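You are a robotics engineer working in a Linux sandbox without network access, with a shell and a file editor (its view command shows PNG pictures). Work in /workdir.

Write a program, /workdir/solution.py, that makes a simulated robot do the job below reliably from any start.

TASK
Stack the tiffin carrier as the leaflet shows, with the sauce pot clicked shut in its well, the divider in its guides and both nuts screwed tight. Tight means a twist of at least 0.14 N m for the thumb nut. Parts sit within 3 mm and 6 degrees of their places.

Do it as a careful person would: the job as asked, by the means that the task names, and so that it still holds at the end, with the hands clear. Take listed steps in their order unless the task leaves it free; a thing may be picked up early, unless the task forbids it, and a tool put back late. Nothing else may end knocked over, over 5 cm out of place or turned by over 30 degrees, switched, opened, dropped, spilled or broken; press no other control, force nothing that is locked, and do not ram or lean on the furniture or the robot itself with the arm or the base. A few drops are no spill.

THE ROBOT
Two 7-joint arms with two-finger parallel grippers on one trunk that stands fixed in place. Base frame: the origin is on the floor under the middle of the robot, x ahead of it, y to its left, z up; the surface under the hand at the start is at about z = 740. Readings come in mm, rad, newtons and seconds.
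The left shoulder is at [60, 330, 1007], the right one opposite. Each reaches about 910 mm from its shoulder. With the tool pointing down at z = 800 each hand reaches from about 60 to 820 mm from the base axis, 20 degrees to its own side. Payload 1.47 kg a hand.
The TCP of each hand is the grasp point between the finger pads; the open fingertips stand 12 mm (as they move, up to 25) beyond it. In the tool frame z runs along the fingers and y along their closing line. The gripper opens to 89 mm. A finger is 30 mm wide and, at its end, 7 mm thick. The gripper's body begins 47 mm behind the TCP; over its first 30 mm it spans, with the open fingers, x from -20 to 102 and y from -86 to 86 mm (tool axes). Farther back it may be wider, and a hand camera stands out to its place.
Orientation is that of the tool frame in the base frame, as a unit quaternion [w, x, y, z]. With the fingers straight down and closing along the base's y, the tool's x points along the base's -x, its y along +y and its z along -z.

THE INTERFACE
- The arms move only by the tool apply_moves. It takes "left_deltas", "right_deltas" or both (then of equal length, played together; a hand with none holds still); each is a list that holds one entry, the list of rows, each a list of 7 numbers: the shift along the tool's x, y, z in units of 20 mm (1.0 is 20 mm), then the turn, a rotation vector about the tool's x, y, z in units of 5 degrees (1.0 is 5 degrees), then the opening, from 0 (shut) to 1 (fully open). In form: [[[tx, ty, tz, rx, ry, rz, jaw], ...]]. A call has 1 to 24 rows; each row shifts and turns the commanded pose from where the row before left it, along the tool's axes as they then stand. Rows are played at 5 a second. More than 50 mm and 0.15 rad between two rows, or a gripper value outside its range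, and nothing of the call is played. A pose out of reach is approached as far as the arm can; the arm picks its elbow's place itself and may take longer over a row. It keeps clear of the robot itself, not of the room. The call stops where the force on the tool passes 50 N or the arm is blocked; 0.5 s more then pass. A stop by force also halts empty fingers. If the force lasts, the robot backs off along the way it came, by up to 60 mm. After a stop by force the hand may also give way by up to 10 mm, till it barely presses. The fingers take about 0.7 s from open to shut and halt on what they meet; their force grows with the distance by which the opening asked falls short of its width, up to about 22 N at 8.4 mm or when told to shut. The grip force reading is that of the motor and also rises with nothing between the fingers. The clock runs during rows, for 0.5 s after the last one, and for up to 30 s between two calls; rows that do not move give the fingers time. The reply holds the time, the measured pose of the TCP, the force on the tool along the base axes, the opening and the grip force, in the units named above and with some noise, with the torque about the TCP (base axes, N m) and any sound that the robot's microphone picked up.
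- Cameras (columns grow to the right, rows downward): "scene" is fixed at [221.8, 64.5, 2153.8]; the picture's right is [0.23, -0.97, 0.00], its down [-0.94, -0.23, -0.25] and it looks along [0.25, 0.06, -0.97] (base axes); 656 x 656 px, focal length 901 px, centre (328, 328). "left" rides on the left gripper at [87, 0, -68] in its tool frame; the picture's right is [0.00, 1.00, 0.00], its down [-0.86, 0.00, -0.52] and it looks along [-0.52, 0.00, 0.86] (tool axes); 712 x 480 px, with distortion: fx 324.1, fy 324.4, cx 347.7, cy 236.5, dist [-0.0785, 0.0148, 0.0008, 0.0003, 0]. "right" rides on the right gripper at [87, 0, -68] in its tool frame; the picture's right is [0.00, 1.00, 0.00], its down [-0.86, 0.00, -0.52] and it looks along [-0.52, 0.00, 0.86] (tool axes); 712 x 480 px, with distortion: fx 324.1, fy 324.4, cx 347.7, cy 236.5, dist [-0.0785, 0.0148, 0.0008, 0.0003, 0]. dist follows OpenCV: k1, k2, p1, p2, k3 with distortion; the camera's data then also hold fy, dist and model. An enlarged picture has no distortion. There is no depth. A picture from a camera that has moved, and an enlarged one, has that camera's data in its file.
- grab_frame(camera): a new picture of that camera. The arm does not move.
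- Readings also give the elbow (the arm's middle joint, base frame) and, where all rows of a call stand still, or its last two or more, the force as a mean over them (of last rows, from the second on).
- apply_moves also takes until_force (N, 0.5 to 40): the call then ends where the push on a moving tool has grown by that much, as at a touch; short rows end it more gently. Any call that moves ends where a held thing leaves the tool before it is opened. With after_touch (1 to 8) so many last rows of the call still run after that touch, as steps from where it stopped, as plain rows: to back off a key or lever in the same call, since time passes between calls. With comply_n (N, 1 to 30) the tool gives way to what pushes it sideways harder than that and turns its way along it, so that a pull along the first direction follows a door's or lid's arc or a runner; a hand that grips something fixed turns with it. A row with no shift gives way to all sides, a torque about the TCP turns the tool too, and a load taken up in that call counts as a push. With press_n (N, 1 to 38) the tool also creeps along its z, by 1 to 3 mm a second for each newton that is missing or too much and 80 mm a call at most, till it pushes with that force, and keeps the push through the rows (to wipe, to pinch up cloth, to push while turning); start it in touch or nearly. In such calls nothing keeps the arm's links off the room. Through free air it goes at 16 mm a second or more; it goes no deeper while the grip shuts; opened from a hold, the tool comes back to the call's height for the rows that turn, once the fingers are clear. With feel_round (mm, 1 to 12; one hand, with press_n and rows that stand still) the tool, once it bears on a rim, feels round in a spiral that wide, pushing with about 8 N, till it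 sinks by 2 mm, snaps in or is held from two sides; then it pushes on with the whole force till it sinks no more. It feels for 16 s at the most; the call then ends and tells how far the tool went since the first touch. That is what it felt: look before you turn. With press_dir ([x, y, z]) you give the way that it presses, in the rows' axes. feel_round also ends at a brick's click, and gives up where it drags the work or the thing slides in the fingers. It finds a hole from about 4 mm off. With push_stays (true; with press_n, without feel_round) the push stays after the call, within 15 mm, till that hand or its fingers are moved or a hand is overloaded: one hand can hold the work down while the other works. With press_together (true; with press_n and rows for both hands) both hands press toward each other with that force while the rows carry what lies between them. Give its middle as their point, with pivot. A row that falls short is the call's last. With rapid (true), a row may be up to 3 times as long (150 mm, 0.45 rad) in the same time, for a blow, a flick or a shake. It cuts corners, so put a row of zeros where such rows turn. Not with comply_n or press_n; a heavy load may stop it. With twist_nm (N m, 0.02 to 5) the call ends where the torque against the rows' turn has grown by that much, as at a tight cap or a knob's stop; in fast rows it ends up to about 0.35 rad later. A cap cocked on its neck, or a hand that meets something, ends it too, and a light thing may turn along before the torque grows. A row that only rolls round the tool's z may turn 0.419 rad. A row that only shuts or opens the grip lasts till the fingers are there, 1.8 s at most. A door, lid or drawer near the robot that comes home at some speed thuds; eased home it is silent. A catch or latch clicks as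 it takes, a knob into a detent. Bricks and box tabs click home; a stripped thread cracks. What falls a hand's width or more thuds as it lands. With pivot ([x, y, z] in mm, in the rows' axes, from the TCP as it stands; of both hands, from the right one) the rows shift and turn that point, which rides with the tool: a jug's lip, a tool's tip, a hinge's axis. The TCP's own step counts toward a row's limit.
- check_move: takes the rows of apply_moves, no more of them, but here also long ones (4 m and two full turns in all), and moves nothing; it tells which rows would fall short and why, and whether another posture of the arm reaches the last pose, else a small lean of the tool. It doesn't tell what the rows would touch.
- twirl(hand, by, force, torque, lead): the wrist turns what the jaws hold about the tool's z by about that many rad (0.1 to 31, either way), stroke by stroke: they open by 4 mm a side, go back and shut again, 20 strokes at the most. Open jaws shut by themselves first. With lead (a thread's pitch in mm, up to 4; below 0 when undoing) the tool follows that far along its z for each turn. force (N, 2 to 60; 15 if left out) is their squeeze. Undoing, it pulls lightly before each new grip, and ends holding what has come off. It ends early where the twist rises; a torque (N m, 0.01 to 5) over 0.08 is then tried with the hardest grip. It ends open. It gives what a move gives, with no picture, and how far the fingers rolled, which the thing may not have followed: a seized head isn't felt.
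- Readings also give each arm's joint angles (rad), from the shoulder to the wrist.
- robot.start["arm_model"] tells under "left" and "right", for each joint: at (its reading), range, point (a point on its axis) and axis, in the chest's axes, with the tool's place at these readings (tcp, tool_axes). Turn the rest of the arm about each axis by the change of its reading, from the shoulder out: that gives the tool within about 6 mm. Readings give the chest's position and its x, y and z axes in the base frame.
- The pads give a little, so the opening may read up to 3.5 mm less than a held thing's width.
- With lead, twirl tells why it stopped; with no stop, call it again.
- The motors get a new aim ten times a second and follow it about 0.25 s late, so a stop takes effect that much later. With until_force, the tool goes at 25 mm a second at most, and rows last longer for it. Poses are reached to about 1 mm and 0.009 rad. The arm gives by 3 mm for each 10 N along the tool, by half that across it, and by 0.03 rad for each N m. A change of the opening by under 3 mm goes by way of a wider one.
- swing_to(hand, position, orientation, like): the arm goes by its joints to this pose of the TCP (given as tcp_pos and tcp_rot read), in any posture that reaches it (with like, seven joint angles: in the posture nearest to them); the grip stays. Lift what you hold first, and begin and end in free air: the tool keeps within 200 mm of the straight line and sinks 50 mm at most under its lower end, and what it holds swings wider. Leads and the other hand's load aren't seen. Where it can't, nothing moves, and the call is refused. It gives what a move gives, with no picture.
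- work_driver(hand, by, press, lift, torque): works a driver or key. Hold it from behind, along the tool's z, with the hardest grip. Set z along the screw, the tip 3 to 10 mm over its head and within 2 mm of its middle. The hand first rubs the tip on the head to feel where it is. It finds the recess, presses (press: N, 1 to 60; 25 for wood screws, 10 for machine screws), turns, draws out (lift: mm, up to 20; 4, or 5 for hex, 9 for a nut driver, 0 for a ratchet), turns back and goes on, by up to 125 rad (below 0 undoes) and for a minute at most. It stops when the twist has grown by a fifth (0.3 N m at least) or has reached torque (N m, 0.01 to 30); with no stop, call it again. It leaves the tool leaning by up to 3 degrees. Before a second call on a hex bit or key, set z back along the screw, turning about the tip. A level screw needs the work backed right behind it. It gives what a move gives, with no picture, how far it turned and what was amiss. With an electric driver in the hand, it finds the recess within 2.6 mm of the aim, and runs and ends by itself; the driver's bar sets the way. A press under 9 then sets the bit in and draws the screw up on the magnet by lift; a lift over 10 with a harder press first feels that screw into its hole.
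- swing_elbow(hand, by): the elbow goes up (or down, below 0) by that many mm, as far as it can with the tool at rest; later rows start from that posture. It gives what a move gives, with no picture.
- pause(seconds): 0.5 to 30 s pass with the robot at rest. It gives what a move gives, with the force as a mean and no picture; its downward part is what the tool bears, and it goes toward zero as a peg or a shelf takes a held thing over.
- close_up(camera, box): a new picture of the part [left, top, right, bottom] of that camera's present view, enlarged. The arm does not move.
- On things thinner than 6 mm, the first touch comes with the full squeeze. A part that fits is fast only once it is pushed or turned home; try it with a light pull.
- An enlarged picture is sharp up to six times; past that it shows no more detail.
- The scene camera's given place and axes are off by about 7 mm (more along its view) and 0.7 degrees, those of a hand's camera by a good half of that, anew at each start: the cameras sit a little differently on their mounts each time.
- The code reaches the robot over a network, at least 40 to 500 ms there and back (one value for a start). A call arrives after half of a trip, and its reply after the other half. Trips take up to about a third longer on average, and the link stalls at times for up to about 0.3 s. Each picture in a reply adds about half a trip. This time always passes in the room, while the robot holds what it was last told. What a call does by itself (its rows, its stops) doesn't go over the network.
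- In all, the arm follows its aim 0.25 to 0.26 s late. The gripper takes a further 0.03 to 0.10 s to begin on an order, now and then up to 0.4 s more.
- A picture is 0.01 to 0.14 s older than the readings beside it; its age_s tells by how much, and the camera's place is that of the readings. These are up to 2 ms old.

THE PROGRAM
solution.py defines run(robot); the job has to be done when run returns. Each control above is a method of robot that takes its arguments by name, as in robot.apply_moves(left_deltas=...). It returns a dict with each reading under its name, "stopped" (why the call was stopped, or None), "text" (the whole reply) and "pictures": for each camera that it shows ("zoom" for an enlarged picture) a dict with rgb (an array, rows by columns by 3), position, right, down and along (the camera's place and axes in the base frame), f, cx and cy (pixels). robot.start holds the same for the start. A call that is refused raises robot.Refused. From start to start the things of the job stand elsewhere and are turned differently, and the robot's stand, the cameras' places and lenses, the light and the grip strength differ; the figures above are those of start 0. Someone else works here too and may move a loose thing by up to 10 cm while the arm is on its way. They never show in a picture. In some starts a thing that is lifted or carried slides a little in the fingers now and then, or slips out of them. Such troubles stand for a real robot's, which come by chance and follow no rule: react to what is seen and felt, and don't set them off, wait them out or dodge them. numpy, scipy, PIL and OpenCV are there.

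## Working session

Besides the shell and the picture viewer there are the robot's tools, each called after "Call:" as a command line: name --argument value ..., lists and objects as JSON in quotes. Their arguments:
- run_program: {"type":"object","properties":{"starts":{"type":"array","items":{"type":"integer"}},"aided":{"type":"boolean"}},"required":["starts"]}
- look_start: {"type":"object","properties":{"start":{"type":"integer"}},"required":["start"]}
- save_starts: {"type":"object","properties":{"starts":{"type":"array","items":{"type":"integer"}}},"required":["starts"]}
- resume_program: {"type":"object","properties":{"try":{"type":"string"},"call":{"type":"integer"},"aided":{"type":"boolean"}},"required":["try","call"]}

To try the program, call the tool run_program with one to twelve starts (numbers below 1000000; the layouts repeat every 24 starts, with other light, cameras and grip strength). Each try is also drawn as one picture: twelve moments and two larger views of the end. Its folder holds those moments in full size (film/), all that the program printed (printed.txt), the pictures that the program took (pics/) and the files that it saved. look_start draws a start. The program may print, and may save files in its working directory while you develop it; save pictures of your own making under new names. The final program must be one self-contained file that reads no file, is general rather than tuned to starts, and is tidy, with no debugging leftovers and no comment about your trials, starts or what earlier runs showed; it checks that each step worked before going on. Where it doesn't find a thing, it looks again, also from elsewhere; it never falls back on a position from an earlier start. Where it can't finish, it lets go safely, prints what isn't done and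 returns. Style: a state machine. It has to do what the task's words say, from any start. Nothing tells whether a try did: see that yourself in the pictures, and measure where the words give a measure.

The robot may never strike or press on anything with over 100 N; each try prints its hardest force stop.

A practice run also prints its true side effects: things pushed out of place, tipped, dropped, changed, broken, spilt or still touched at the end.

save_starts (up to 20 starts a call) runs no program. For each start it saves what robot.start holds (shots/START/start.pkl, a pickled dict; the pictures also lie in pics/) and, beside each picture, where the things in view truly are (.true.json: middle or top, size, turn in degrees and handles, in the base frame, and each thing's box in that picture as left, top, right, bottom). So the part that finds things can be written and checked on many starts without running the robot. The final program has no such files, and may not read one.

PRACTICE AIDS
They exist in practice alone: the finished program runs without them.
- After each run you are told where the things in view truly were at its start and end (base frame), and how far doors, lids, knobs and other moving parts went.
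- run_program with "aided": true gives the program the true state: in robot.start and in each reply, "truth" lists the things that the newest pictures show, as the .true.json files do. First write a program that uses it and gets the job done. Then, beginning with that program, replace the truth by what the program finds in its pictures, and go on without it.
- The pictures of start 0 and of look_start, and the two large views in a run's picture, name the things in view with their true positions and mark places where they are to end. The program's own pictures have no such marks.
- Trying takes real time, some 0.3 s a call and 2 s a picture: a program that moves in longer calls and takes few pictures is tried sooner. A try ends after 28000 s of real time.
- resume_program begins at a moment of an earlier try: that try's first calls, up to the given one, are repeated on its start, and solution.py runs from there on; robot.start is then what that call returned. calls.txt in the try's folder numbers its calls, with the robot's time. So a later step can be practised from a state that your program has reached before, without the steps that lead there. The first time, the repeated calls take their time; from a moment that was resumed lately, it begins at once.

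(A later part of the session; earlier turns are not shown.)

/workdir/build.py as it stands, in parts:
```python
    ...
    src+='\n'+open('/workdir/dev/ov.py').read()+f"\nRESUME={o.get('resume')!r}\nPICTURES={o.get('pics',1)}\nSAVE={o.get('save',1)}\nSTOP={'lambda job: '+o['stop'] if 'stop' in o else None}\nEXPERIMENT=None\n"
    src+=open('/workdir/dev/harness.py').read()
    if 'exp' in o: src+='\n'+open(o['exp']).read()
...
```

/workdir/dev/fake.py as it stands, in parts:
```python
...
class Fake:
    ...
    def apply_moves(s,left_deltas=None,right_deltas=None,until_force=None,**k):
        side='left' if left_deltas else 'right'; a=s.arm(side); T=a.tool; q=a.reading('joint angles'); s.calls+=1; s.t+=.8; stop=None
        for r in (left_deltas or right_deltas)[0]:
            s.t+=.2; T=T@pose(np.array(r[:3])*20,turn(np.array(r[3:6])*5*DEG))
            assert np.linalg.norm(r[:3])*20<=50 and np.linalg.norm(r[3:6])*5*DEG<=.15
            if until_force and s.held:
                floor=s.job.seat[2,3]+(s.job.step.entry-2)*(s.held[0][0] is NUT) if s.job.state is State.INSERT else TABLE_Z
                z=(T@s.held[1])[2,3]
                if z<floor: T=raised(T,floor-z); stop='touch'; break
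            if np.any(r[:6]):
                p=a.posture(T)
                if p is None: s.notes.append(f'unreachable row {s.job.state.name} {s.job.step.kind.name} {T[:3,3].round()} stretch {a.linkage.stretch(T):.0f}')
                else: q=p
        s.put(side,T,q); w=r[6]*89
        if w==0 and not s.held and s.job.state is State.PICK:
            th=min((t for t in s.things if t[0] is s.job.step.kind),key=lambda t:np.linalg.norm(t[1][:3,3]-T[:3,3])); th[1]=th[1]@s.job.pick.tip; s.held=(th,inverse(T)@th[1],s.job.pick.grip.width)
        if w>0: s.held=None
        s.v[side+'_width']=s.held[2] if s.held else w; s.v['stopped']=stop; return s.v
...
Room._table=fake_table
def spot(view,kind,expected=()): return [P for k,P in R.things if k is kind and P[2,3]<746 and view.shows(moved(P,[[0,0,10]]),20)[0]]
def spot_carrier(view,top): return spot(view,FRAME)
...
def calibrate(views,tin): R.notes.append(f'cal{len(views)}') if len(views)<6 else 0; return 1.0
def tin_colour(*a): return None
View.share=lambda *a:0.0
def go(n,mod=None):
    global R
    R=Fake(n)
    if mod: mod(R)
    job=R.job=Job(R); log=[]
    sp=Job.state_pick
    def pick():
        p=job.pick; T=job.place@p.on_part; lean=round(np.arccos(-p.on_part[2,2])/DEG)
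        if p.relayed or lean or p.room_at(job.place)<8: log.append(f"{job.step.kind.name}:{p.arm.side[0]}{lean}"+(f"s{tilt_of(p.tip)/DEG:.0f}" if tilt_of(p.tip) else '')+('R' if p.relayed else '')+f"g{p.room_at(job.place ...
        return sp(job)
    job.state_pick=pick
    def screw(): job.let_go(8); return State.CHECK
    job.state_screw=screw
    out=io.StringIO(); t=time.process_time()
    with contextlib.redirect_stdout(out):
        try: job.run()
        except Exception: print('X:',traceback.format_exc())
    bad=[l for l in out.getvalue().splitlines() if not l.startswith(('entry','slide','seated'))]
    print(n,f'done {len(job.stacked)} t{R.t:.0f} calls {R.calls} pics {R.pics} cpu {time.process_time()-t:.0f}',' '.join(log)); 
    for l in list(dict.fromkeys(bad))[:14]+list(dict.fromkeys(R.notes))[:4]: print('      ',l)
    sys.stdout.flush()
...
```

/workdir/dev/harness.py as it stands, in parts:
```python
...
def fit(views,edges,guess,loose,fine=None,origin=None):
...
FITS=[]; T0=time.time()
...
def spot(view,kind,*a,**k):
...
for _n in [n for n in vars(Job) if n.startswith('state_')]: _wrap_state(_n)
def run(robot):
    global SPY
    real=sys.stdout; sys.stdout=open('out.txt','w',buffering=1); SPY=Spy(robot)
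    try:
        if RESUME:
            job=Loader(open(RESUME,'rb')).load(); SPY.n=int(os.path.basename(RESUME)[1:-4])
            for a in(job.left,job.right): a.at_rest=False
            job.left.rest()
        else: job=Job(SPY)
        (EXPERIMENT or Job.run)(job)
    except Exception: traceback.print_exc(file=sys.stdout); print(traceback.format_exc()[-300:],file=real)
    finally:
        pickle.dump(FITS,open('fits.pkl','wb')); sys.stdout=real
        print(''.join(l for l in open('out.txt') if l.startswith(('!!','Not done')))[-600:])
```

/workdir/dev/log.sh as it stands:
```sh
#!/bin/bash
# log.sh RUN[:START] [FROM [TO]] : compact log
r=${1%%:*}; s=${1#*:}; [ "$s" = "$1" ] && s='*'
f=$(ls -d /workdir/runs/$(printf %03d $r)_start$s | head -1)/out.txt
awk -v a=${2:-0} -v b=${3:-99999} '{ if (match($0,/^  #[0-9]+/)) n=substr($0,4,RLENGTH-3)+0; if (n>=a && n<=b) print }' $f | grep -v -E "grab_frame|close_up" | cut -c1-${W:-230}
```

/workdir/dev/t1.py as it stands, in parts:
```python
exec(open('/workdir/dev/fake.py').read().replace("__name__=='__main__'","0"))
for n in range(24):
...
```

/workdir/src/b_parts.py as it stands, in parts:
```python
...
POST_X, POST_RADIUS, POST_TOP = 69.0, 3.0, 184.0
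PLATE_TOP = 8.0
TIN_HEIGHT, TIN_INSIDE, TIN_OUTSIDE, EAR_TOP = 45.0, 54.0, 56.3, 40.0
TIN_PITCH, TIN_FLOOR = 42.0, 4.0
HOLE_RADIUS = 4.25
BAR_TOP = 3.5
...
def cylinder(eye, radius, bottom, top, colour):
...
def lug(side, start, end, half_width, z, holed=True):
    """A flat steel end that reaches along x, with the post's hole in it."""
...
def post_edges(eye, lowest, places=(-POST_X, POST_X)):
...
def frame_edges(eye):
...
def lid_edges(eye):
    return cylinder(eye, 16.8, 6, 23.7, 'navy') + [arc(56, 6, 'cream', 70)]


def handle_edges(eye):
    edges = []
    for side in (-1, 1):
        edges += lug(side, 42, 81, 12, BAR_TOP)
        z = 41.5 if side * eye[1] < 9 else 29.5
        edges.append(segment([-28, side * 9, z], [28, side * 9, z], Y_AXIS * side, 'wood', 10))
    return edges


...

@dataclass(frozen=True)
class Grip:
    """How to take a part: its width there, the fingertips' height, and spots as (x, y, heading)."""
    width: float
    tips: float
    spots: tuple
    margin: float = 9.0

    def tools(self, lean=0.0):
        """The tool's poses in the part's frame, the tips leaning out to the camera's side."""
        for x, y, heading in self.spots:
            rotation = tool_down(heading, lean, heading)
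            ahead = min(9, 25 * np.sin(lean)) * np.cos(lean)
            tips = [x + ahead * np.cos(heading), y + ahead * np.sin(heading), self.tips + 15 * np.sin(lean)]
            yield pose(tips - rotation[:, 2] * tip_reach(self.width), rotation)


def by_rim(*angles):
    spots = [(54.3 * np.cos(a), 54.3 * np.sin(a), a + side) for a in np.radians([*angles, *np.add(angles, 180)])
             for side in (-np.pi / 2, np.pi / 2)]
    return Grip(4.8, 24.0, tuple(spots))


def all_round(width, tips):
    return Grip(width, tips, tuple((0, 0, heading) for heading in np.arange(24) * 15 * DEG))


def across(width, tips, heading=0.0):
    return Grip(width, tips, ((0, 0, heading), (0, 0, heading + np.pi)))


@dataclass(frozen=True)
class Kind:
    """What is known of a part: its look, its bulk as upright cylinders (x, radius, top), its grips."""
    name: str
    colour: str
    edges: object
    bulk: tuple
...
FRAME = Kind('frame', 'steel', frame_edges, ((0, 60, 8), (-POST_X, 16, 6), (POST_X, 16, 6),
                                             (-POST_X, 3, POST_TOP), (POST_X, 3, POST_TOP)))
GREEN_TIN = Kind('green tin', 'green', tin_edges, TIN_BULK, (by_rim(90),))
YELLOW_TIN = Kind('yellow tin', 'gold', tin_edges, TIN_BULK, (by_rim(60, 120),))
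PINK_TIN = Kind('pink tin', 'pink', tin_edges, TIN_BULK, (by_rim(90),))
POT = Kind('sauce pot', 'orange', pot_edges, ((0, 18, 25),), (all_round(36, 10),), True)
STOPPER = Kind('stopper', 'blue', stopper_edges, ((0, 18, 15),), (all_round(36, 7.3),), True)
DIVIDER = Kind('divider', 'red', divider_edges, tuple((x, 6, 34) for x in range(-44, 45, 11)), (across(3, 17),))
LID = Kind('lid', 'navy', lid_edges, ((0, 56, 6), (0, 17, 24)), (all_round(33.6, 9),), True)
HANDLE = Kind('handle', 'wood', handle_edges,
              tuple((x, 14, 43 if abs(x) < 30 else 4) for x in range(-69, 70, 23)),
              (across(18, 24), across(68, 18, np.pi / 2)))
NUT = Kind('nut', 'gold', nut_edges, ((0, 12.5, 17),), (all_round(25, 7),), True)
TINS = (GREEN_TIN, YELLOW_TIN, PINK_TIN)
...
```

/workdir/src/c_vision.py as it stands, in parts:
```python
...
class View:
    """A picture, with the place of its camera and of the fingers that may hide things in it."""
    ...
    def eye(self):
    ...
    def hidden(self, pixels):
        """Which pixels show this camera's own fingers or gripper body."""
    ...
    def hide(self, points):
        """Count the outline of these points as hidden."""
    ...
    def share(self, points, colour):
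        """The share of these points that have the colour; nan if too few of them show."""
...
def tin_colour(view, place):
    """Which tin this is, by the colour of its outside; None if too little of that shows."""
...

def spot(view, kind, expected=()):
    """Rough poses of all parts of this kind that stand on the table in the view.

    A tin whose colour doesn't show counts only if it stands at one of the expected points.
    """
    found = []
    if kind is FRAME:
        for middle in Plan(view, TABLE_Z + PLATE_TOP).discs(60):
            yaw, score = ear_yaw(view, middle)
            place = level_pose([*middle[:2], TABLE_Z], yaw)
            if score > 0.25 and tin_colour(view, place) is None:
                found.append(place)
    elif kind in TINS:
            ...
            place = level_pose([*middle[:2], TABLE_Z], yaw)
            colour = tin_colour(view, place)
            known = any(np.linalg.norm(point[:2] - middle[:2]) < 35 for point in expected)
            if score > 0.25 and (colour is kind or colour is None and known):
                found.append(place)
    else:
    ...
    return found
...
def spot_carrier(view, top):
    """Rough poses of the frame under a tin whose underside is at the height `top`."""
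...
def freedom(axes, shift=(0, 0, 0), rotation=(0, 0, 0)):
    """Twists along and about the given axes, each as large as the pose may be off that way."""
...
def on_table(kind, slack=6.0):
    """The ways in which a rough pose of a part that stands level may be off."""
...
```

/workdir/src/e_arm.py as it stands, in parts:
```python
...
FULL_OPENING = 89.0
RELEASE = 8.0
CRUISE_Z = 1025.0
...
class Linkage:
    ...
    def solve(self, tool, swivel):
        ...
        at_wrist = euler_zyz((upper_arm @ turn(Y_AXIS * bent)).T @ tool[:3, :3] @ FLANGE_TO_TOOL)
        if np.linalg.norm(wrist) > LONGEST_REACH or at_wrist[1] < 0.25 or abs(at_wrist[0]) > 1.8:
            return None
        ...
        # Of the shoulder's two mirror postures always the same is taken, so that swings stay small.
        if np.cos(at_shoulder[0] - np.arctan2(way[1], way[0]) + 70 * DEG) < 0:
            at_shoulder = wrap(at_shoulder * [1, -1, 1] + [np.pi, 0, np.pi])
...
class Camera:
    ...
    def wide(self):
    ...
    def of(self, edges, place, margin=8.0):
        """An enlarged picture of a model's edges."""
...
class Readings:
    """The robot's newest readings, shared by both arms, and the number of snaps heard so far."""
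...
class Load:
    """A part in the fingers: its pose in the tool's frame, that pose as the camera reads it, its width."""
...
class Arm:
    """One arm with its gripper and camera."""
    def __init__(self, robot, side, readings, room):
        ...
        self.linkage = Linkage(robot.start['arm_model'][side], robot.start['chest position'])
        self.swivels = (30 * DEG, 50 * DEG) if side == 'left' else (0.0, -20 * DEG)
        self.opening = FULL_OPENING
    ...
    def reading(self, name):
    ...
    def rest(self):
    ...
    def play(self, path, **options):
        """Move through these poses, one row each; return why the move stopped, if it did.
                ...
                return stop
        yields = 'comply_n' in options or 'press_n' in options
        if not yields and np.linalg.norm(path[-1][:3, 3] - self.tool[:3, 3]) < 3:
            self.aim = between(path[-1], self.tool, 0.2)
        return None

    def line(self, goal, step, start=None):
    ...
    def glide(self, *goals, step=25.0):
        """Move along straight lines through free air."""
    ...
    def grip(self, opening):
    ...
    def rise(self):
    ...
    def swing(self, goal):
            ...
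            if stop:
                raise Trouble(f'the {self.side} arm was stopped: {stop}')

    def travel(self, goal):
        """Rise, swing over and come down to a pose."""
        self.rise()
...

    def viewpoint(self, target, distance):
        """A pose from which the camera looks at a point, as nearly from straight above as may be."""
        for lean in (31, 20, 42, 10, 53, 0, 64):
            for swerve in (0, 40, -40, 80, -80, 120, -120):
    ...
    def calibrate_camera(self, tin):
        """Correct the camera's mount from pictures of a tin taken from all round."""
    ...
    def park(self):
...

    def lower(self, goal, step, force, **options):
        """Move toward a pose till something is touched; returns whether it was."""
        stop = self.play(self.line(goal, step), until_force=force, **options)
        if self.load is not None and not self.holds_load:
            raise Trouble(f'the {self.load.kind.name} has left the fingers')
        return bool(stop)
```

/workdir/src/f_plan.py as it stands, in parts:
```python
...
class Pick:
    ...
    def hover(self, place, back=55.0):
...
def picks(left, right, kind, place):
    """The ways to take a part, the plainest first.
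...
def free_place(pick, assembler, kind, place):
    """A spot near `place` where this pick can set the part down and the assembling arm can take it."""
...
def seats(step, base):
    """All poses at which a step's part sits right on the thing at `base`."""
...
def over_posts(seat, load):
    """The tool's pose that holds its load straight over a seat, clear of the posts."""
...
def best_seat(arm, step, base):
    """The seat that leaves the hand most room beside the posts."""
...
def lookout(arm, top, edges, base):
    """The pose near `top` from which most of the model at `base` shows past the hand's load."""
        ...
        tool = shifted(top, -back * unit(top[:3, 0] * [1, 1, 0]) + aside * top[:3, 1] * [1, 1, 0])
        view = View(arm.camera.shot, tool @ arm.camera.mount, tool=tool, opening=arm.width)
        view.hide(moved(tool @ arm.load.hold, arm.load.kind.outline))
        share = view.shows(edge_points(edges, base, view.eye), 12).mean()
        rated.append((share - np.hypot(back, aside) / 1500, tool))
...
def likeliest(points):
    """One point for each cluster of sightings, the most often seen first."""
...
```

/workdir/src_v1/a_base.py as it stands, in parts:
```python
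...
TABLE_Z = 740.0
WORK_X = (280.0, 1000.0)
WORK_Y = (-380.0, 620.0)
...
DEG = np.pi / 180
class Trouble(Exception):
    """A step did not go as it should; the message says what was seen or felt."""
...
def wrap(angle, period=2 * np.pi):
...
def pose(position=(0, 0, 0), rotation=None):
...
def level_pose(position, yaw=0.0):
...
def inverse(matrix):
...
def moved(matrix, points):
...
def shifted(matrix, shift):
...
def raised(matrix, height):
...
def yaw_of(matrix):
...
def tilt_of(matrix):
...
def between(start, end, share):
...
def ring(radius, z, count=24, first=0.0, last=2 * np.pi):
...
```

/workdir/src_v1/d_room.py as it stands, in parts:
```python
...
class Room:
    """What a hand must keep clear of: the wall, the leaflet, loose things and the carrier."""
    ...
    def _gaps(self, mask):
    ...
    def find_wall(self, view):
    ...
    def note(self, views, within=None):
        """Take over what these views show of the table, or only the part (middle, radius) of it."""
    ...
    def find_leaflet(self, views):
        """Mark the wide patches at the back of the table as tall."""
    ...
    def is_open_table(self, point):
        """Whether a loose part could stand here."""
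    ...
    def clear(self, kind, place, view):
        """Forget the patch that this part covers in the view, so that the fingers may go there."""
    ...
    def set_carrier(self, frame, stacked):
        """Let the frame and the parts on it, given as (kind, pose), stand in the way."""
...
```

```bash
cd /workdir; cp -r src src_v2; python3 - <<'E'
import re
def sub(f,a,b,n=1):
    s=open(f).read(); assert s.count(a)>=1,(f,a); 
    if n: assert s.count(a)==n,(f,a,s.count(a))
    open(f,'w').write(s.replace(a,b))
A,B,C,D,E_,F='src/a_base.py src/b_parts.py src/c_vision.py src/d_room.py src/e_arm.py src/f_plan.py'.split()
sub(A,'WORK_X = (280.0','WORK_X = (240.0')
sub(B,'TIN_PITCH, TIN_FLOOR = 42.0','TIN_PITCH, TIN_FLOOR = 41.0')
sub(B,'cylinder(eye, 16.8, 6, 23.7,','cylinder(eye, 16.8, 11, 23.7,')
sub(B,'z = 41.5 if side * eye[1] < 9 else 29.5','z = 39.5 if side * eye[1] < 9 else 30.7')
sub(B,'across(68, 18','across(71, 18')
s=open(B).read()
s=s[:s.index('@dataclass(frozen=True)\nclass Step:')]+'''@dataclass(frozen=True)
class Step:
    """One step of the leaflet: a part and its seat, in the frame's axes.

    The part is led to its seat by `guide`, which it first meets `entry` mm higher up. A tin's foot
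    then has to find the tin that it `nests` in. `push` is the force that seats the part.
    """
    kind: Kind
    guide: Kind
    z: float
    entry: float
    nests: Kind = None
    x: float = 0.0
    yaw: float = 0.0
    push: float = 3.0


def tin_step(level):
    z = PLATE_TOP + level * TIN_PITCH
    return Step(TINS[level], FRAME, z, POST_TOP - z - EAR_TOP + 2.5, TINS[level - 1] if level else None)


LID_Z = PLATE_TOP + 3 * TIN_PITCH
HANDLE_Z = LID_Z + 24
NUT_Z = HANDLE_Z + BAR_TOP
STEPS = (
    tin_step(0),
    Step(POT, GREEN_TIN, PLATE_TOP + TIN_FLOOR, 7),
    Step(STOPPER, POT, PLATE_TOP + TIN_FLOOR + 25 - 6.3, 6.3, push=14.0),
    tin_step(1),
    Step(DIVIDER, YELLOW_TIN, PLATE_TOP + TIN_PITCH + TIN_FLOOR, 36, yaw=np.pi / 2),
    tin_step(2),
    Step(LID, PINK_TIN, LID_Z, 4),
    Step(HANDLE, FRAME, HANDLE_Z, POST_TOP - HANDLE_Z),
    *(Step(NUT, FRAME, NUT_Z, POST_TOP - NUT_Z, x=x) for x in (-POST_X, POST_X)),
)
'''
open(B,'w').write(s)

sub(C,'''def spot(view, kind, expected=()):
    """Rough poses of all parts of this kind that stand on the table in the view.

    A tin whose colour doesn't show counts only if it stands at one of the expected points.
    """''','''def spot(view, kind):
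    """Rough poses of all parts on the table that may be of this kind."""''')
sub(C,'''            colour = tin_colour(view, place)
            known = any(np.linalg.norm(point[:2] - middle[:2]) < 35 for point in expected)
            if score > 0.25 and (colour is kind or colour is None and known):
''','''            if score > 0.25 and tin_colour(view, place) in (kind, None):
''')

sub(E_,"np.arctan2(way[1], way[0]) + 70 * DEG) < 0:","np.arctan2(way[1], way[0]) + (self.outward > 0) * np.pi / 2) < 0:")
sub(E_,"at_wrist[1] < 0.25","at_wrist[1] < 0.35")
sub(E_,"(30 * DEG, 50 * DEG) if side == 'left'","(30 * DEG, 50 * DEG, 70 * DEG) if side == 'left'")
sub(E_,'''        yields = 'comply_n' in options or 'press_n' in options
        if not yields and np.linalg.norm(path[-1][:3, 3] - self.tool[:3, 3]) < 3:
            self.aim = between(path[-1], self.tool, 0.2)
        return None
''','''        if 'comply_n' not in options and 'press_n' not in options:
            self.keep_aim(path[-1])
        return None

    def keep_aim(self, commanded):
        miss = np.linalg.norm(commanded[:3, 3] - self.tool[:3, 3])
        if miss < 8:
            self.aim = between(commanded, self.tool, 0.15 / max(miss, 1))
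''')
sub(E_,'''                raise Trouble(f'the {self.side} arm was stopped: {stop}')

    def travel''','''                raise Trouble(f'the {self.side} arm was stopped: {stop}')
        self.keep_aim(goal)

    def travel''')
sub(E_,'''    def viewpoint(self, target, distance):
        """A pose from which the camera looks at a point, as nearly from straight above as may be."""
        for lean in (31, 20, 42, 10, 53, 0, 64):''','''    def viewpoint(self, target, distance, aslant=False):
        """A pose from which the camera looks at a point, aslant or as nearly from above as may be."""
        for lean in (10, 53, 0, 64) if aslant else (31, 20, 42, 10, 53, 0, 64):''')
s=open(E_).read()
s=s[:s.index('    def lower(self, goal')]+'''    def lower(self, goal, step, force, **options):
        """Move toward a pose till something is touched; returns whether it was."""
        start = self.aim
        stop = self.play(self.line(goal, step), until_force=force, **options)
        if stop and not options:
            way = goal[:3, 3] - start[:3, 3]
            self.keep_aim(between(start, goal, (self.tool[:3, 3] - start[:3, 3]) @ way / (way @ way)))
        self.expect_load()
        return bool(stop)

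    def rub(self, radius, force):
        """Circle round the present pose under a light push, so that a caught part finds its way in."""
        middle = self.aim
        circles = np.vstack([ring(radius / 2, 0, 6), ring(radius, 0, 8), ring(radius, 0, 8), np.zeros((2, 3))])
        self.play([shifted(middle, offset) for offset in circles], press_n=force)
        self.expect_load()

    def expect_load(self):
        if self.load is not None and not self.holds_load:
            raise Trouble(f'the {self.load.kind.name} has left the fingers')

    def past_load(self, view):
        """The view with what the hand's load covers counted as hidden."""
        if self.load is not None:
            view.hide(moved(view.tool @ self.load.hold, self.load.kind.outline))
        return view
'''
open(E_,'w').write(s)
sub(F,'''        view = View(arm.camera.shot, tool @ arm.camera.mount, tool=tool, opening=arm.width)
        view.hide(moved(tool @ arm.load.hold, arm.load.kind.outline))
''','''        view = arm.past_load(View(arm.camera.shot, tool @ arm.camera.mount, tool=tool, opening=arm.width))
''')
E
cat > src/g_job.py <<'E'


# ------------------------------------------------------------------------------- state machine

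STATIONS = [np.array([x, y, TABLE_Z])
            for x, y in ((620, 330), (520, 60), (700, -85), (740, 180), (400, 330), (400, -60))]
TRIES_PER_STEP = 6


class State(Enum):
    SURVEY = auto()
    CALIBRATE = auto()
    FIND_CARRIER = auto()
    FIND_PART = auto()
    PICK = auto()
    SET_DOWN = auto()
    ALIGN = auto()
    ENTER = auto()
    SEAT = auto()
    SCREW = auto()
    CHECK = auto()
    RETAKE = auto()
    RECOVER = auto()
    FINISH = auto()
    DONE = auto()


class Job:
    """The state machine. Each state is a method that returns the next state."""

    def __init__(self, robot):
        self.room = Room()
        self.readings = Readings(robot.start)
        self.left, self.right = (Arm(robot, side, self.readings, self.room) for side in ('left', 'right'))
        self.arm = self.left
        self.sighted = {}
        self.stacked = []
        self.frame = self.place = self.pick = self.spot = self.mouth = self.seat = self.released = None
        self.troubles = 0
        self.state = State.SURVEY

    @property
    def step(self):
        return STEPS[len(self.stacked)]

    def run(self):
        while self.state is not State.DONE:
            try:
                self.state = getattr(self, 'state_' + self.state.name.lower())()
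            except Trouble as trouble:
                print(f'{self.state.name}: {trouble}')
                self.troubles += 1
                if self.state is State.FINISH:
                    self.state = State.DONE
                else:
                    self.state = State.RECOVER if self.troubles < TRIES_PER_STEP else State.FINISH
        for step in STEPS[len(self.stacked):]:
            print(f'Not done: the {step.kind.name}')

    def use(self, arm):
        if arm is not self.arm:
            self.arm.park()
            self.arm = arm

    # ---- looking

    def look_down(self, point, distance=380, aslant=False):
        arm = self.arm
        arm.rise()
        if arm.load is None and arm.opening < FULL_OPENING:
            arm.grip(FULL_OPENING)
        arm.travel(arm.viewpoint(point, distance, aslant))
        view = arm.past_load(arm.camera.wide())
        self.room.note([view], (point, 0.6 * distance))
        return view

    def measure(self, kind, guess, slack, edges=None):
        """The exact pose of a part that stands level near `guess`, or None if it isn't there."""
        camera, edges = self.arm.camera, edges or kind.edges
        view = self.arm.past_load(camera.of(edges, guess, slack + 4))
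        place, agreement = fit([view], edges, guess, on_table(kind, slack))
        if not camera.calibrated:
            fine = freedom(np.eye(3), (5, 5, 5), (0.02, 0.02, 0.02))
            agreement = fit([view], edges, place, freedom(np.eye(3), (2, 2, 6)), fine)[1]
        return place if agreement > 0.55 else None

    def sight(self, view, kind):
        if kind is FRAME and self.stacked:
            return spot_carrier(view, self.top_tin[2, 3])
        return [place for place in spot(view, kind) if kind is FRAME or self.room.is_open_table(place[:3, 3])]

    def locate(self, kind, edges=None):
        """Look where a part was last seen, then all over the table; return its pose and the view.

        The tins differ by their outsides, so these are looked at aslant.
        """
        aslant = kind in TINS
        for point in [*self.sighted[kind], *STATIONS]:
            view = self.look_down(point, aslant=aslant)
            for rough in sorted(self.sight(view, kind), key=lambda place: np.linalg.norm(place[:3, 3] - point)):
                if np.linalg.norm(rough[:3, 3] - point) > 40:
                    point, view = rough[:3, 3], self.look_down(rough[:3, 3], aslant=aslant)
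                if aslant and tin_colour(view, rough) is not kind:
                    continue
                place = self.measure(kind, rough, 10, edges)
                if place is not None:
                    self.note_sighting(kind, place[:3, 3])
                    return place, view
        raise Trouble(f'the {kind.name} is nowhere to be seen')

    def forget_sighting(self, kind, point):
        self.sighted[kind] = [other for other in self.sighted[kind] if np.linalg.norm(other - point) > 30]

    def note_sighting(self, kind, point):
        self.forget_sighting(kind, point)
        self.sighted[kind].insert(0, point)

    # ---- the carrier

    def place_of(self, kind):
        return next(place for other, place in self.stacked if other is kind)

    @property
    def top_tin(self):
        return [place for kind, place in self.stacked if kind in TINS][-1]

    def set_frame(self, frame):
        """Take over a new pose of the frame; what is stacked on it has moved along."""
        if self.stacked:
            frame = level_pose(frame[:3, 3], yaw_of(self.frame) + wrap(yaw_of(frame) - yaw_of(self.frame), np.pi))
            self.stacked = [(kind, frame @ inverse(self.frame) @ place) for kind, place in self.stacked]
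        self.frame = frame
        self.note_sighting(FRAME, frame[:3, 3])
        self.room.set_carrier(frame, self.stacked)

    def posts(self, eye):
        """The edges of the posts that bear no nut, where they stand out of the stack."""
        tops = [place[2, 3] - TABLE_Z + (BAR_TOP if kind is HANDLE else TIN_HEIGHT + 4)
                for kind, place in self.stacked if kind in (*TINS, HANDLE)]
        bare = [step.x for step in STEPS[len(self.stacked):] if step.kind is NUT]
        return post_edges(eye, max([28, *tops]) + 2, bare)

    def carrier_edges(self, eye):
        if not self.stacked:
            return frame_edges(eye)
        ears = self.top_tin[2, 3] - TABLE_Z + EAR_TOP
        return self.posts(eye) + [edge for side in (-1, 1) for edge in lug(side, 61, 80, 11, ears, holed=False)]

    def guide(self):
        """The model and the pose of the thing that leads this step's part to its seat."""
        step = self.step
        if step.guide is not FRAME:
            return step.guide.edges, self.place_of(step.guide)
        if step.kind is NUT:
            return (lambda eye: post_edges(eye, NUT_Z + 2, [step.x])), self.frame
        return self.posts, self.frame

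    # ---- the part in the fingers

    def read_hold(self, view, kind, guess, slack):
        """The part's pose in the tool's frame as the picture has it, and how well the edges agree."""
        loose = freedom(view.tool, (slack, 0, slack), (0, 0.02 * slack, 0))
        fine = freedom(view.tool, (2, 0.3, 2), (0.01, 0.04, 0.01))
        place, agreement = fit([view], kind.edges, view.tool @ guess, loose, fine, view.tool[:3, 3])
        return inverse(view.tool) @ place, agreement

    def take_hold(self, kind, place):
        """Measure how the fingers hold a part while it still stands on the table."""
        view = self.arm.camera.of(kind.edges, place, 8)
        place, agreement = fit([view], kind.edges, place, on_table(kind, 4))
        if agreement < 0.45:
            raise Trouble(f'the {kind.name} does not sit in the fingers as planned')
        hold = inverse(view.tool) @ place
        self.arm.load = Load(kind, hold, self.read_hold(view, kind, hold, 1)[0], self.arm.width)

    def check_hold(self):
        """Look whether the part has slid in the fingers, and take that over."""
        arm, load = self.arm, self.arm.load
        view = arm.camera.of(load.kind.edges, arm.tool @ load.seen, 10)
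        arm.expect_load()
        seen, agreement = self.read_hold(view, load.kind, load.seen, 3)
        if agreement < 0.8:
            seen, agreement = max((seen, agreement), self.read_hold(view, load.kind, load.seen, 12),
                                  key=lambda reading: reading[1])
        if agreement < 0.4:
            raise Trouble(f'the {load.kind.name} does not show in the fingers')
        slide = moved(seen, load.kind.outline) - moved(load.seen, load.kind.outline)
        if np.linalg.norm(slide, axis=1).max() > 1.0:
            load.hold, load.seen = seen @ inverse(load.seen) @ load.hold, seen

    def let_go(self, spare):
        arm = self.arm
        arm.grip(arm.load.width + spare)
        self.released, arm.load = arm.load, None
        arm.glide(arm.aim @ pose((0, 0, -45)), step=12)

    def over(self, place, height):
        """The tool's pose that holds its load so high over a place."""
        return raised(place, height) @ inverse(self.arm.load.hold)

    @property
    def height(self):
        """How far the part in the fingers is over its seat."""
        return (self.arm.tool @ self.arm.load.hold)[2, 3] - self.seat[2, 3]

    # ---- states

    def state_survey(self):
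        self.room.find_wall(self.left.camera.view(self.left.camera.shot))
        self.right.park()
        self.left.park()
        views = [self.look_down(point, 400) for point in STATIONS[:3]]
        self.room.find_leaflet(views)
        self.room.note(views)
        for kind in {FRAME, *(step.kind for step in STEPS)}:
            roughs = [(view, rough) for view in views for rough in self.sight(view, kind)]
            if kind in TINS:
                roughs = [(view, rough) for view, rough in roughs if tin_colour(view, rough)] or roughs
            self.sighted[kind] = likeliest([rough[:3, 3] for _, rough in roughs])
        self.set_frame(self.locate(FRAME)[0])
        return State.CALIBRATE

    def state_calibrate(self):
        for arm, kind in ((self.left, GREEN_TIN), (self.right, PINK_TIN)):
            if not arm.camera.calibrated:
                self.use(self.left)
                tin = self.locate(kind)[0]
                self.use(arm)
                arm.calibrate_camera(tin)
        return State.FIND_CARRIER

    def state_find_carrier(self):
        self.use(self.left)
        self.set_frame(self.locate(FRAME, self.carrier_edges)[0])
        return State.FIND_PART if self.arm.load is None else State.ALIGN

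    def state_find_part(self):
        self.use(self.left)
        kind = self.step.kind
        self.place, view = self.locate(kind)
        if view.share(moved(self.frame, ring(50, 0)), 'table') > 0.3:
            raise Trouble('the carrier has been moved')
        self.room.clear(kind, self.place, view)
        for self.pick in picks(self.left, self.right, kind, self.place):
            if not self.pick.relayed:
                return State.PICK
            self.spot = free_place(self.pick, self.left, kind, self.place)
            if self.spot is not None:
                self.room.clear(kind, self.place, self.look_down(self.spot[:3, 3]))
                self.spot = free_place(self.pick, self.left, kind, self.place)
            if self.spot is not None:
                return State.PICK
        raise Trouble(f'the {kind.name} is out of reach')

    def state_pick(self):
        arm, pick, kind = self.pick.arm, self.pick, self.step.kind
        self.use(arm)
        arm.grip(pick.opening)
        arm.travel(pick.hover(self.place))
        place = self.measure(kind, self.place, 4)
        if place is None:
            raise Trouble(f'the {kind.name} is no longer where it was')
        tool = place @ pick.on_part
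        arm.glide(tool @ pose((0, 0, -35)), step=15)
        if arm.lower(tool, 5, 6):
            raise Trouble(f'the fingers met something beside the {kind.name}')
        arm.grip(0)
        if not -4 < arm.width - pick.grip.width < 2 + 30 * tilt_of(pick.tip) or arm.width < 1:
            raise Trouble(f'the fingers closed to {arm.width} mm on the {kind.name}')
        self.take_hold(kind, place @ pick.tip)
        self.forget_sighting(kind, place[:3, 3])
        arm.glide(shifted(arm.aim, 25 * (place @ pick.tip)[:3, 2]), step=8)
        return State.SET_DOWN if pick.relayed else State.ALIGN

    def state_set_down(self):
        arm, load = self.arm, self.arm.load
        arm.travel(self.over(self.spot, 60))
        self.check_hold()
        if arm.lower(self.over(self.spot, 6), 5, 5):
            raise Trouble(f'something stands where the {load.kind.name} is to be set down')
        arm.lower(self.over(self.spot, -4), 1, 2)
        self.note_sighting(load.kind, self.spot[:3, 3])
        self.let_go(2 * self.pick.grip.margin)
        return State.FIND_PART

    def state_align(self):
        arm, step = self.arm, self.step
        edges, guide = self.guide()
        seat = best_seat(arm, step, guide)
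        arm.travel(lookout(arm, over_posts(seat, arm.load), edges, guide))
        self.check_hold()
        view = arm.past_load(arm.camera.of(edges, guide, 8))
        freedoms = freedom(np.eye(3), (3, 3, 0)) if step.kind is NUT else on_table(step.guide, 3)
        guide, agreement = fit([view], edges, guide, freedoms)
        if agreement < 0.4:
            raise Trouble(f'the {step.guide.name} is not where it was')
        if step.guide is FRAME:
            self.set_frame(guide)
        self.mouth = min(seats(step, guide), key=lambda other: abs(wrap(yaw_of(other) - yaw_of(seat))))
        self.seat = self.mouth
        if step.nests:
            below, agreement = fit([view], tin_edges, self.place_of(step.nests), on_table(step.nests, 2))
            offset = (below[:3, 3] - self.mouth[:3, 3]) * [1, 1, 0]
            if agreement > 0.5:
                self.seat = shifted(self.mouth, offset / max(1, np.linalg.norm(offset)))
        arm.glide(over_posts(self.mouth, arm.load))
        return State.ENTER

    def state_enter(self):
        """Bring the part into its guide and down to a little over its seat."""
        arm, step = self.arm, self.step
        arm.glide(self.over(self.mouth, min(step.entry + 25, POST_TOP + 14 - step.z)),
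                  self.over(self.mouth, step.entry + 8), step=15)
        self.check_hold()
        if step.entry < 12:
            return State.SEAT
        arm.glide(self.over(self.mouth, step.entry + 4), step=4)
        if arm.lower(self.over(self.mouth, step.entry - 6), 1, 3):
            arm.rub(2.5, 2)
            if self.height > step.entry - 4:
                raise Trouble(f'the {step.kind.name} does not find its way in')
        if step.kind is NUT:
            return State.SCREW
        if self.height > 9 and arm.lower(self.over(self.seat, 8), 4, 8, comply_n=2):
            raise Trouble(f'the {step.kind.name} sticks on its way down')
        return State.SEAT

    def is_seated(self):
        self.check_hold()
        print('height', self.height, 'tilt', tilt_of(self.arm.tool @ self.arm.load.hold) / DEG)
        return self.height < 1.3

    def state_seat(self):
        """Push the part home, and let go of it only when it is there."""
        arm, step = self.arm, self.step
        snaps = self.readings.snaps
        for radius in (1.5, 2.5, None):
            arm.lower(self.over(self.seat, -6 - step.push / 2), 1, step.push)
            if self.readings.snaps > snaps or self.is_seated():
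                self.let_go(RELEASE)
                return State.CHECK
            if radius:
                arm.rub(radius, 2)
        raise Trouble(f'the {step.kind.name} does not go down to its seat')

    def state_screw(self):
        arm = self.arm
        arm.lower(self.over(self.mouth, 0), 1, 3)
        print('height', self.height, self.step.entry)
        arm.camera.wide()
        return State.DONE

    def state_check(self):
        """Look whether the part sits in its seat now that the fingers are off it."""
        arm, kind = self.arm, self.step.kind
        arm.glide(raised(arm.tool, 25), step=15)
        place = self.measure(kind, self.seat, 3)
        if place is None or np.linalg.norm(place[:3, 3] - self.seat[:3, 3]) > 2.5:
            self.troubles += 1
            return State.RETAKE if self.troubles < TRIES_PER_STEP else State.FINISH
        self.stacked.append((kind, place))
        self.set_frame(self.frame)
        self.troubles = 0
        return State.FIND_PART if len(self.stacked) < len(STEPS) else State.FINISH

    def state_retake(self):
        """Take a part again that has not come to rest in its seat."""
        arm = self.arm
        tool = self.seat @ inverse(self.released.hold)
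        arm.glide(raised(tool, 35), step=15)
        arm.lower(tool, 3, 4)
        arm.grip(0)
        arm.load = self.released
        self.check_hold()
        return State.SEAT

    def state_recover(self):
        """Get the hand free, so that the step can begin anew."""
        arm = self.arm
        arm.rest()
        if not arm.holds_load:
            arm.load = None
            arm.grip(max(arm.opening, arm.width + RELEASE))
        elif arm.tool[2, 3] < CRUISE_Z - 40:
            arm.lower(raised(arm.tool, min(CRUISE_Z - 40 - arm.tool[2, 3], 150)), 5, 10, comply_n=2)
        arm.rise()
        if self.frame is None:
            return State.SURVEY
        if arm.load is not None and (self.pick.relayed or self.troubles % 3 == 0) and arm.load.kind is not DIVIDER:
            self.spot = free_place(self.pick, self.left, arm.load.kind, self.place)
            if self.spot is None:
                raise Trouble(f'there is no free spot to set the {arm.load.kind.name} down')
            return State.SET_DOWN
        return State.FIND_CARRIER if self.right.camera.calibrated else State.CALIBRATE

    def state_finish(self):
        if self.arm.load is None:
            self.arm.park()
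        return State.DONE


def run(robot):
    Job(robot).run()
E
python3 - <<'E'
s=open('/workdir/dev/harness.py').read()
s=s.replace("            job.left.rest()\n","            job.left.rest()\n            job.__dict__.update(left=job.left); fix_job(job)\n")
s=s.replace("def run(robot):\n    global SPY","""def fix_job(job):
    r=job.room
    if r.cells[0,0,0]!=WORK_X[0]:
        n=Room(); k=n.taken.shape[0]-r.taken.shape[0]; n.wall_y=r.wall_y; n.pillars=r.pillars
        n.taken[k:]=r.taken; n.gap_to_loose=n._gaps(n.taken); n.gap_to_tall=np.pad(r.gap_to_tall,((k,0),(0,0)),'edge'); r.__dict__.update(n.__dict__)
        job.stacked=[(kd,level_pose([*p[:2,3],TABLE_Z+st.z],yaw_of(p))) for (kd,p),st in zip(job.stacked,STEPS)]
    job.left.swivels=(30*DEG,50*DEG,70*DEG)
_keep=Arm.keep_aim
def keep_aim(s,c):
    d=s.tool[:3,3]-c[:3,3]; TRACK.append((SPY.n,*d))
    if np.linalg.norm(d)>2: print('   miss',d)
    _keep(s,c)
Arm.keep_aim=keep_aim; TRACK=[]
def run(robot):
    global SPY""")
s=s.replace("pickle.dump(FITS,open('fits.pkl','wb'));","pickle.dump(FITS,open('fits.pkl','wb')); pickle.dump(TRACK,open('track.pkl','wb'));")
s=s.replace("job.__dict__.update(left=job.left); ","")
open('/workdir/dev/harness.py','w').write(s)
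s=open('/workdir/dev/fake.py').read()
s=s.replace("if s.job.state is State.INSERT else","if s.job.state in(State.ENTER,State.SEAT,State.SCREW) else").replace("(s.job.step.entry-2)","(s.job.step.entry-8)")
s=s.replace("def spot(view,kind,expected=())","def spot(view,kind)").replace("def tin_colour(*a): return None","def tin_colour(view,place): return min((t for t in R.things if t[0] in TINS),key=lambda t:np.linalg.norm(t[1][:3,3]-place[:3,3]))[0]")
s=s.replace("('entry','slide','seated')","('height',)")
open('/workdir/dev/fake.py','w').write(s)
E
time (python3 dev/fake.py 0 2 4 6 & python3 dev/fake.py 5 12 15 7; wait)
```

```text
0 done 10 t869 calls 446 pics 132 cpu 27 sauce pot:l20Rg13 lid:r10Rg37 handle:r10Rg27
5 done 10 t867 calls 446 pics 133 cpu 33 divider:l21s6g27 lid:r10Rg28 handle:r50Rg18 nut:l10Rg8
2 done 10 t816 calls 420 pics 127 cpu 28 divider:l10g33 handle:r30Rg44 nut:l50Rg6
       unreachable row PICK nut [801.  19. 788.] stretch 590
       unreachable row PICK nut [805.  20. 784.] stretch 594
       unreachable row PICK nut [809.  20. 781.] stretch 598
       unreachable row PICK nut [813.  20. 778.] stretch 601
12 done 10 t822 calls 420 pics 127 cpu 27 divider:l12s12g26 lid:r0Rg42 handle:r50Rg63
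4 done 10 t802 calls 417 pics 127 cpu 26 handle:r10Rg25 nut:l20Rg14
15 done 10 t816 calls 419 pics 127 cpu 29 divider:l20g22 handle:r0Rg18 nut:l10Rg5
6 done 10 t826 calls 423 pics 127 cpu 29 lid:r10Rg49 handle:r30Rg42
7 done 10 t806 calls 416 pics 126 cpu 27 stopper:l10Rg25 divider:l30g7 handle:r20Rg27
real	2m0.282s
user	3m47.112s
sys	0m1.128s
```

```bash
cd /workdir; cat > dev/x3.py <<'E'
_al=Job.state_align; OFF={5:(1.5,1.5,0),6:(-1.6,1.4,0)}
def _align(job):
    r=_al(job); o=OFF.pop(len(job.stacked),None)
    if o: job.seat=shifted(job.seat,np.array(o)); print('OFFSET',o)
    return r
Job.state_align=_align
E
python3 build.py resume=/workdir/runs/012_start12/s315.pkl exp=dev/x3.py
```

```text
(no output)
```

Call:
resume_program --try "012_start12" --call 315

```text
start 12: the program ran to its end; ended at 1163 s after 464 calls; force stops 0; side effects: tiffin nut is still touched; picture: runs/013_start12/film.png
truly, at the start (base frame, mm): tiffin frame middle [618.0, 121.0, 832.0], turned -78.0 degrees; green tiffin tin middle [433.0, 347.0, 762.0], turned -78.0 degrees; yellow tiffin tin middle [742.0, 377.0, 762.0], turned 75.0 degrees; pink tiffin tin middle [569.0, -74.0, 762.0], turned -86.0 degrees; divider middle [797.0, 128.0, 761.0], turned -107.0 degrees; sauce pot middle [614.0, 426.0, 752.0], turned 24.0 degrees; tiffin lid middle [713.0, -52.0, 752.0], turned -79.0 degrees; tiffin handle middle [877.0, -172.0, 761.0], turned -38.0 degrees; sauce pot stopper middle [480.0, 101.0, 747.0], turned 35.0 degrees; thumb nut middle [419.0, 110.0, 748.0], turned -68.0 degrees; thumb nut middle [501.0, 213.0, 748.0], turned -68.0 degrees; pink hood middle [560.0, -255.0, 763.0], turned -90.0 degrees; teal hood middle [645.0, -255.0, 763.0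], turned -90.0 degrees; pink collar middle [560.0, -340.0, 749.0], turned -90.0 degrees; pink baby bottle middle [560.0, -425.0, 796.0], turned -90.0 degrees; teal collar middle [645.0, -340.0, 749.0], turned -90.0 degrees
truly, at the end (base frame, mm): tiffin frame middle [620.0, 121.0, 832.0], turned -78.0 degrees; green tiffin tin middle [621.0, 122.0, 770.0], turned 102.0 degrees; yellow tiffin tin middle [620.0, 122.0, 811.0], turned -78.0 degrees; pink tiffin tin middle [620.0, 122.0, 852.0], turned -78.0 degrees; tiffin lid middle [619.0, 123.0, 883.0], turned -67.0 degrees; tiffin handle middle [620.0, 121.0, 916.0], turned -78.0 degrees; thumb nut middle [419.0, 110.0, 748.0], turned -68.0 degrees; thumb nut middle [634.0, 54.0, 914.0], turned -99.0 degrees; divider holder middle [796.0, 129.0, 748.0], turned -107.0 degrees; teal hood middle [645.0, -255.0, 763.0], turned -90.0 degrees; pink hood middle [560.0, -255.0, 763.0], turned -90.0 degrees; yellow hood middle [730.0, -255.0, 763.0], turned -90.0 degrees; leaflet middle [948.0, 220.0, 873.0], turned -92.0 degrees; pink baby bottle middle [560.0, -425.0, 796.0], turned -90.0 degrees; teal collar middle [645.0, -340.0, 749.0], turned -90.0 degrees; pink collar middle [560.0, -340.0, 749.0], turned -90.0 degrees
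!! TROUBLE state_enter the pink tin sticks on its way down
!! TROUBLE state_find_carrier the frame is nowhere to be seen
!! TROUBLE state_find_carrier the frame is nowhere to be seen
!! TROUBLE state_seat the handle does not go down to its seat
!! TROUBLE state_seat the handle does not go down to its seat
Not done: the nut
Not done: the nut
```

```bash
cd /workdir; W=200 dev/log.sh 13 315 420 | grep -v -E " (swing|pause) " | head -90
```

```text
== state_align step 5 call 316 real 477
  #317 476s apply9 l [514.9, -77.7, 1025.5] w4.8 F[-0.4, 0.0, -0.3] M[0.0, 0.11, 0.06]  
  #319 480s apply2 l [682.4, 133.0, 987.0] w4.8 F[-0.6, -0.2, -1.2] M[0.0, 0.06, 0.04]  
 FIT read_hold tin_edges #321 at [734.93 144.2  936.93] yaw 102.3 tilt 0.2 moved [-0.23  0.1  -0.09] [ 0.22 -0.29  0.07] agree 0.86
 FIT state_align posts #322 at [618.42 121.04 740.  ] yaw 101.8 tilt 0.0 moved [ 0.39 -0.44  0.  ] [ 0.    0.   -0.25] agree 0.81
 FIT state_align tin_edges #322 at [619.25 121.58 789.  ] yaw -78.4 tilt 0.0 moved [0.78 1.15 0.  ] [0.  0.  0.2] agree 0.87
  #323 484s apply5 l [565.5, 109.6, 988.4] w4.8 F[-0.5, -0.8, -1.4] M[-0.01, 0.09, -0.01]  
OFFSET (1.5, 1.5, 0)
== state_enter step 5 call 323 real 497
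  #324 486s apply4 l [565.8, 110.0, 945.4] w4.8 F[-0.3, -0.8, -1.3] M[-0.02, 0.09, -0.02]  
 FIT read_hold tin_edges #326 at [618.27 120.44 894.79] yaw 102.0 tilt 0.5 moved [-0.34 -0.21 -0.6 ] [0.52 0.09 0.23] agree 0.92
  #327 489s apply2 l [566.0, 110.8, 941.6] w4.8 F[0.1, 0.7, -3.3] M[-0.01, 0.07, 0.02]  
  #328 492s apply11 l [566.5, 111.1, 929.9] w4.8 F[-2.3, -0.5, -1.7] M[-0.01, 0.12, -0.03] {'until_force': 3} 
  #329 494s apply11 l [568.4, 111.4, 907.4] w4.8 F[-2.4, -0.9, 1.5] M[-0.05, 0.01, 0.07] {'until_force': 8, 'comply_n': 2} stopped in row 9: TOUCH 
!! TROUBLE state_enter the pink tin sticks on its way down
ENTER: the pink tin sticks on its way down
== state_recover step 5 call 329 real 522
  #331 500s apply16 l [568.8, 111.6, 983.3] w4.8 F[-0.5, 1.2, -1.8] M[0.0, 0.1, -0.02] {'until_force': 10, 'comply_n': 2} 
  #332 501s apply2 l [567.3, 111.8, 1025.8] w4.8 F[1.4, -0.4, -1.6] M[-0.06, 0.09, 0.02]  
== state_find_carrier step 5 call 332 real 539
  #335 505s apply1 l [586.4, 136.2, 1018.3] w4.8 F[-0.2, -0.7, -1.5] M[-0.04, 0.02, -0.03]  
  #338 508s apply1 l [586.1, 136.0, 1025.0] w4.8 F[0.0, -0.7, -2.1] M[-0.06, 0.06, 0.02]  
  #340 512s apply1 l [696.8, 333.2, 1006.0] w4.8 F[-0.8, 0.1, -1.8] M[-0.1, -0.02, 0.0]  
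  #343 515s apply1 l [698.5, 331.5, 1024.4] w4.8 F[0.4, -0.5, -1.1] M[-0.07, -0.03, -0.06]  
   miss [ 1.7 -1.  -0.6]
  #346 521s apply1 l [544.6, -74.8, 1017.8] w4.8 F[0.0, -0.4, -1.0] M[-0.04, 0.04, 0.02]  
  #349 524s apply1 l [544.6, -74.8, 1026.1] w4.8 F[-0.6, -0.8, -1.8] M[-0.01, 0.07, 0.0]  
  #351 527s apply1 l [378.3, 350.6, 1018.5] w4.8 F[0.2, 0.2, -0.9] M[-0.07, 0.03, -0.02]  
  #354 530s apply1 l [378.7, 350.2, 1024.3] w4.8 F[0.1, 0.6, -1.8] M[-0.08, 0.05, 0.02]  
  #356 534s apply1 l [532.4, -48.8, 1018.9] w4.8 F[0.9, -0.2, -0.6] M[-0.03, 0.08, -0.02]  
  #359 537s apply1 l [531.8, -48.2, 1025.4] w4.8 F[0.6, -0.2, -1.4] M[-0.03, 0.06, -0.02]  
   miss [-0.11  2.46 -0.7 ]
  #361 540s apply1 l [584.9, 332.7, 1017.1] w4.8 F[0.0, 0.4, -1.2] M[-0.06, 0.02, 0.03]  
  #364 543s apply1 l [585.4, 334.1, 1024.5] w4.8 F[0.2, 0.3, -1.9] M[-0.06, 0.05, -0.02]  
  #366 545s apply1 l [490.9, 79.7, 1018.5] w4.8 F[-0.2, -0.2, -1.9] M[-0.06, 0.06, 0.0]  
  #369 549s apply1 l [490.6, 79.9, 1026.1] w4.8 F[1.1, 0.3, -1.5] M[-0.06, 0.08, 0.02]  
  #371 553s apply1 l [671.3, -63.0, 1018.7] w4.8 F[0.2, 0.4, -0.7] M[-0.05, 0.08, -0.01]  
  #374 555s apply1 l [670.8, -63.6, 1024.3] w4.8 F[0.5, 0.5, -1.4] M[-0.05, 0.07, -0.03]  
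   miss [ 0.22 -1.96  0.5 ]
  #376 559s apply1 l [705.2, 188.6, 1018.5] w4.8 F[-0.8, 0.1, -1.6] M[-0.06, 0.04, -0.03]  
  #379 568s apply1 l [706.4, 189.1, 1025.8] w4.8 F[-0.1, 0.1, -1.8] M[-0.08, 0.1, 0.01]  
  #382 573s apply1 l [364.0, 333.5, 1019.2] w4.8 F[0.4, -0.2, -0.8] M[-0.1, -0.02, -0.04]  
  #385 576s apply1 l [364.2, 333.0, 1026.3] w4.8 F[-0.7, -0.6, -0.6] M[-0.06, 0.05, -0.01]  
  #387 580s apply1 l [378.0, -32.4, 1018.0] w4.8 F[-0.1, 0.3, -1.1] M[-0.04, 0.06, -0.04]  
!! TROUBLE state_find_carrier the frame is nowhere to be seen
FIND_CARRIER: the frame is nowhere to be seen
== state_recover step 5 call 389 real 687
  #390 583s apply1 l [377.4, -32.5, 1025.8] w4.8 F[-0.6, 0.8, -1.0] M[0.0, 0.07, 0.01]  
== state_find_carrier step 5 call 390 real 689
  #392 586s apply1 l [586.0, 135.6, 1018.6] w4.8 F[-0.9, -0.4, -1.6] M[-0.06, 0.06, -0.03]  
  #395 589s apply1 l [586.4, 136.2, 1026.9] w4.8 F[0.5, 0.0, -1.5] M[-0.06, 0.03, -0.03]  
   miss [0.5 0.9 1.9]
  #397 593s apply1 l [696.6, 334.1, 1005.9] w4.8 F[0.0, 0.6, -1.3] M[-0.11, -0.02, -0.04]  
  #400 595s apply1 l [697.0, 332.9, 1026.3] w4.8 F[-0.6, -0.8, -1.7] M[-0.08, -0.04, -0.04]  
  #403 600s apply1 l [543.8, -73.6, 1018.5] w4.8 F[0.0, 0.0, -1.2] M[-0.06, 0.08, -0.01]  
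  #406 603s apply1 l [543.9, -73.7, 1025.0] w4.8 F[0.3, -0.6, -2.0] M[-0.05, 0.07, -0.01]  
  #408 606s apply1 l [378.2, 351.5, 1018.8] w4.8 F[-1.1, -0.4, -1.6] M[-0.05, 0.02, 0.0]  
  #411 609s apply1 l [378.5, 351.9, 1025.5] w4.8 F[0.0, -0.7, -1.2] M[-0.07, -0.01, 0.0]  
  #413 614s apply1 l [532.3, -48.8, 1018.8] w4.8 F[0.2, 1.4, -1.2] M[-0.03, 0.08, -0.04]  
  #416 617s apply1 l [531.5, -48.7, 1024.9] w4.8 F[-0.2, 0.3, -1.4] M[-0.02, 0.05, 0.0]  
  #418 621s apply1 l [583.5, 332.0, 1018.0] w4.8 F[-0.6, 0.0, -0.9] M[-0.1, 0.03, 0.01]  
```

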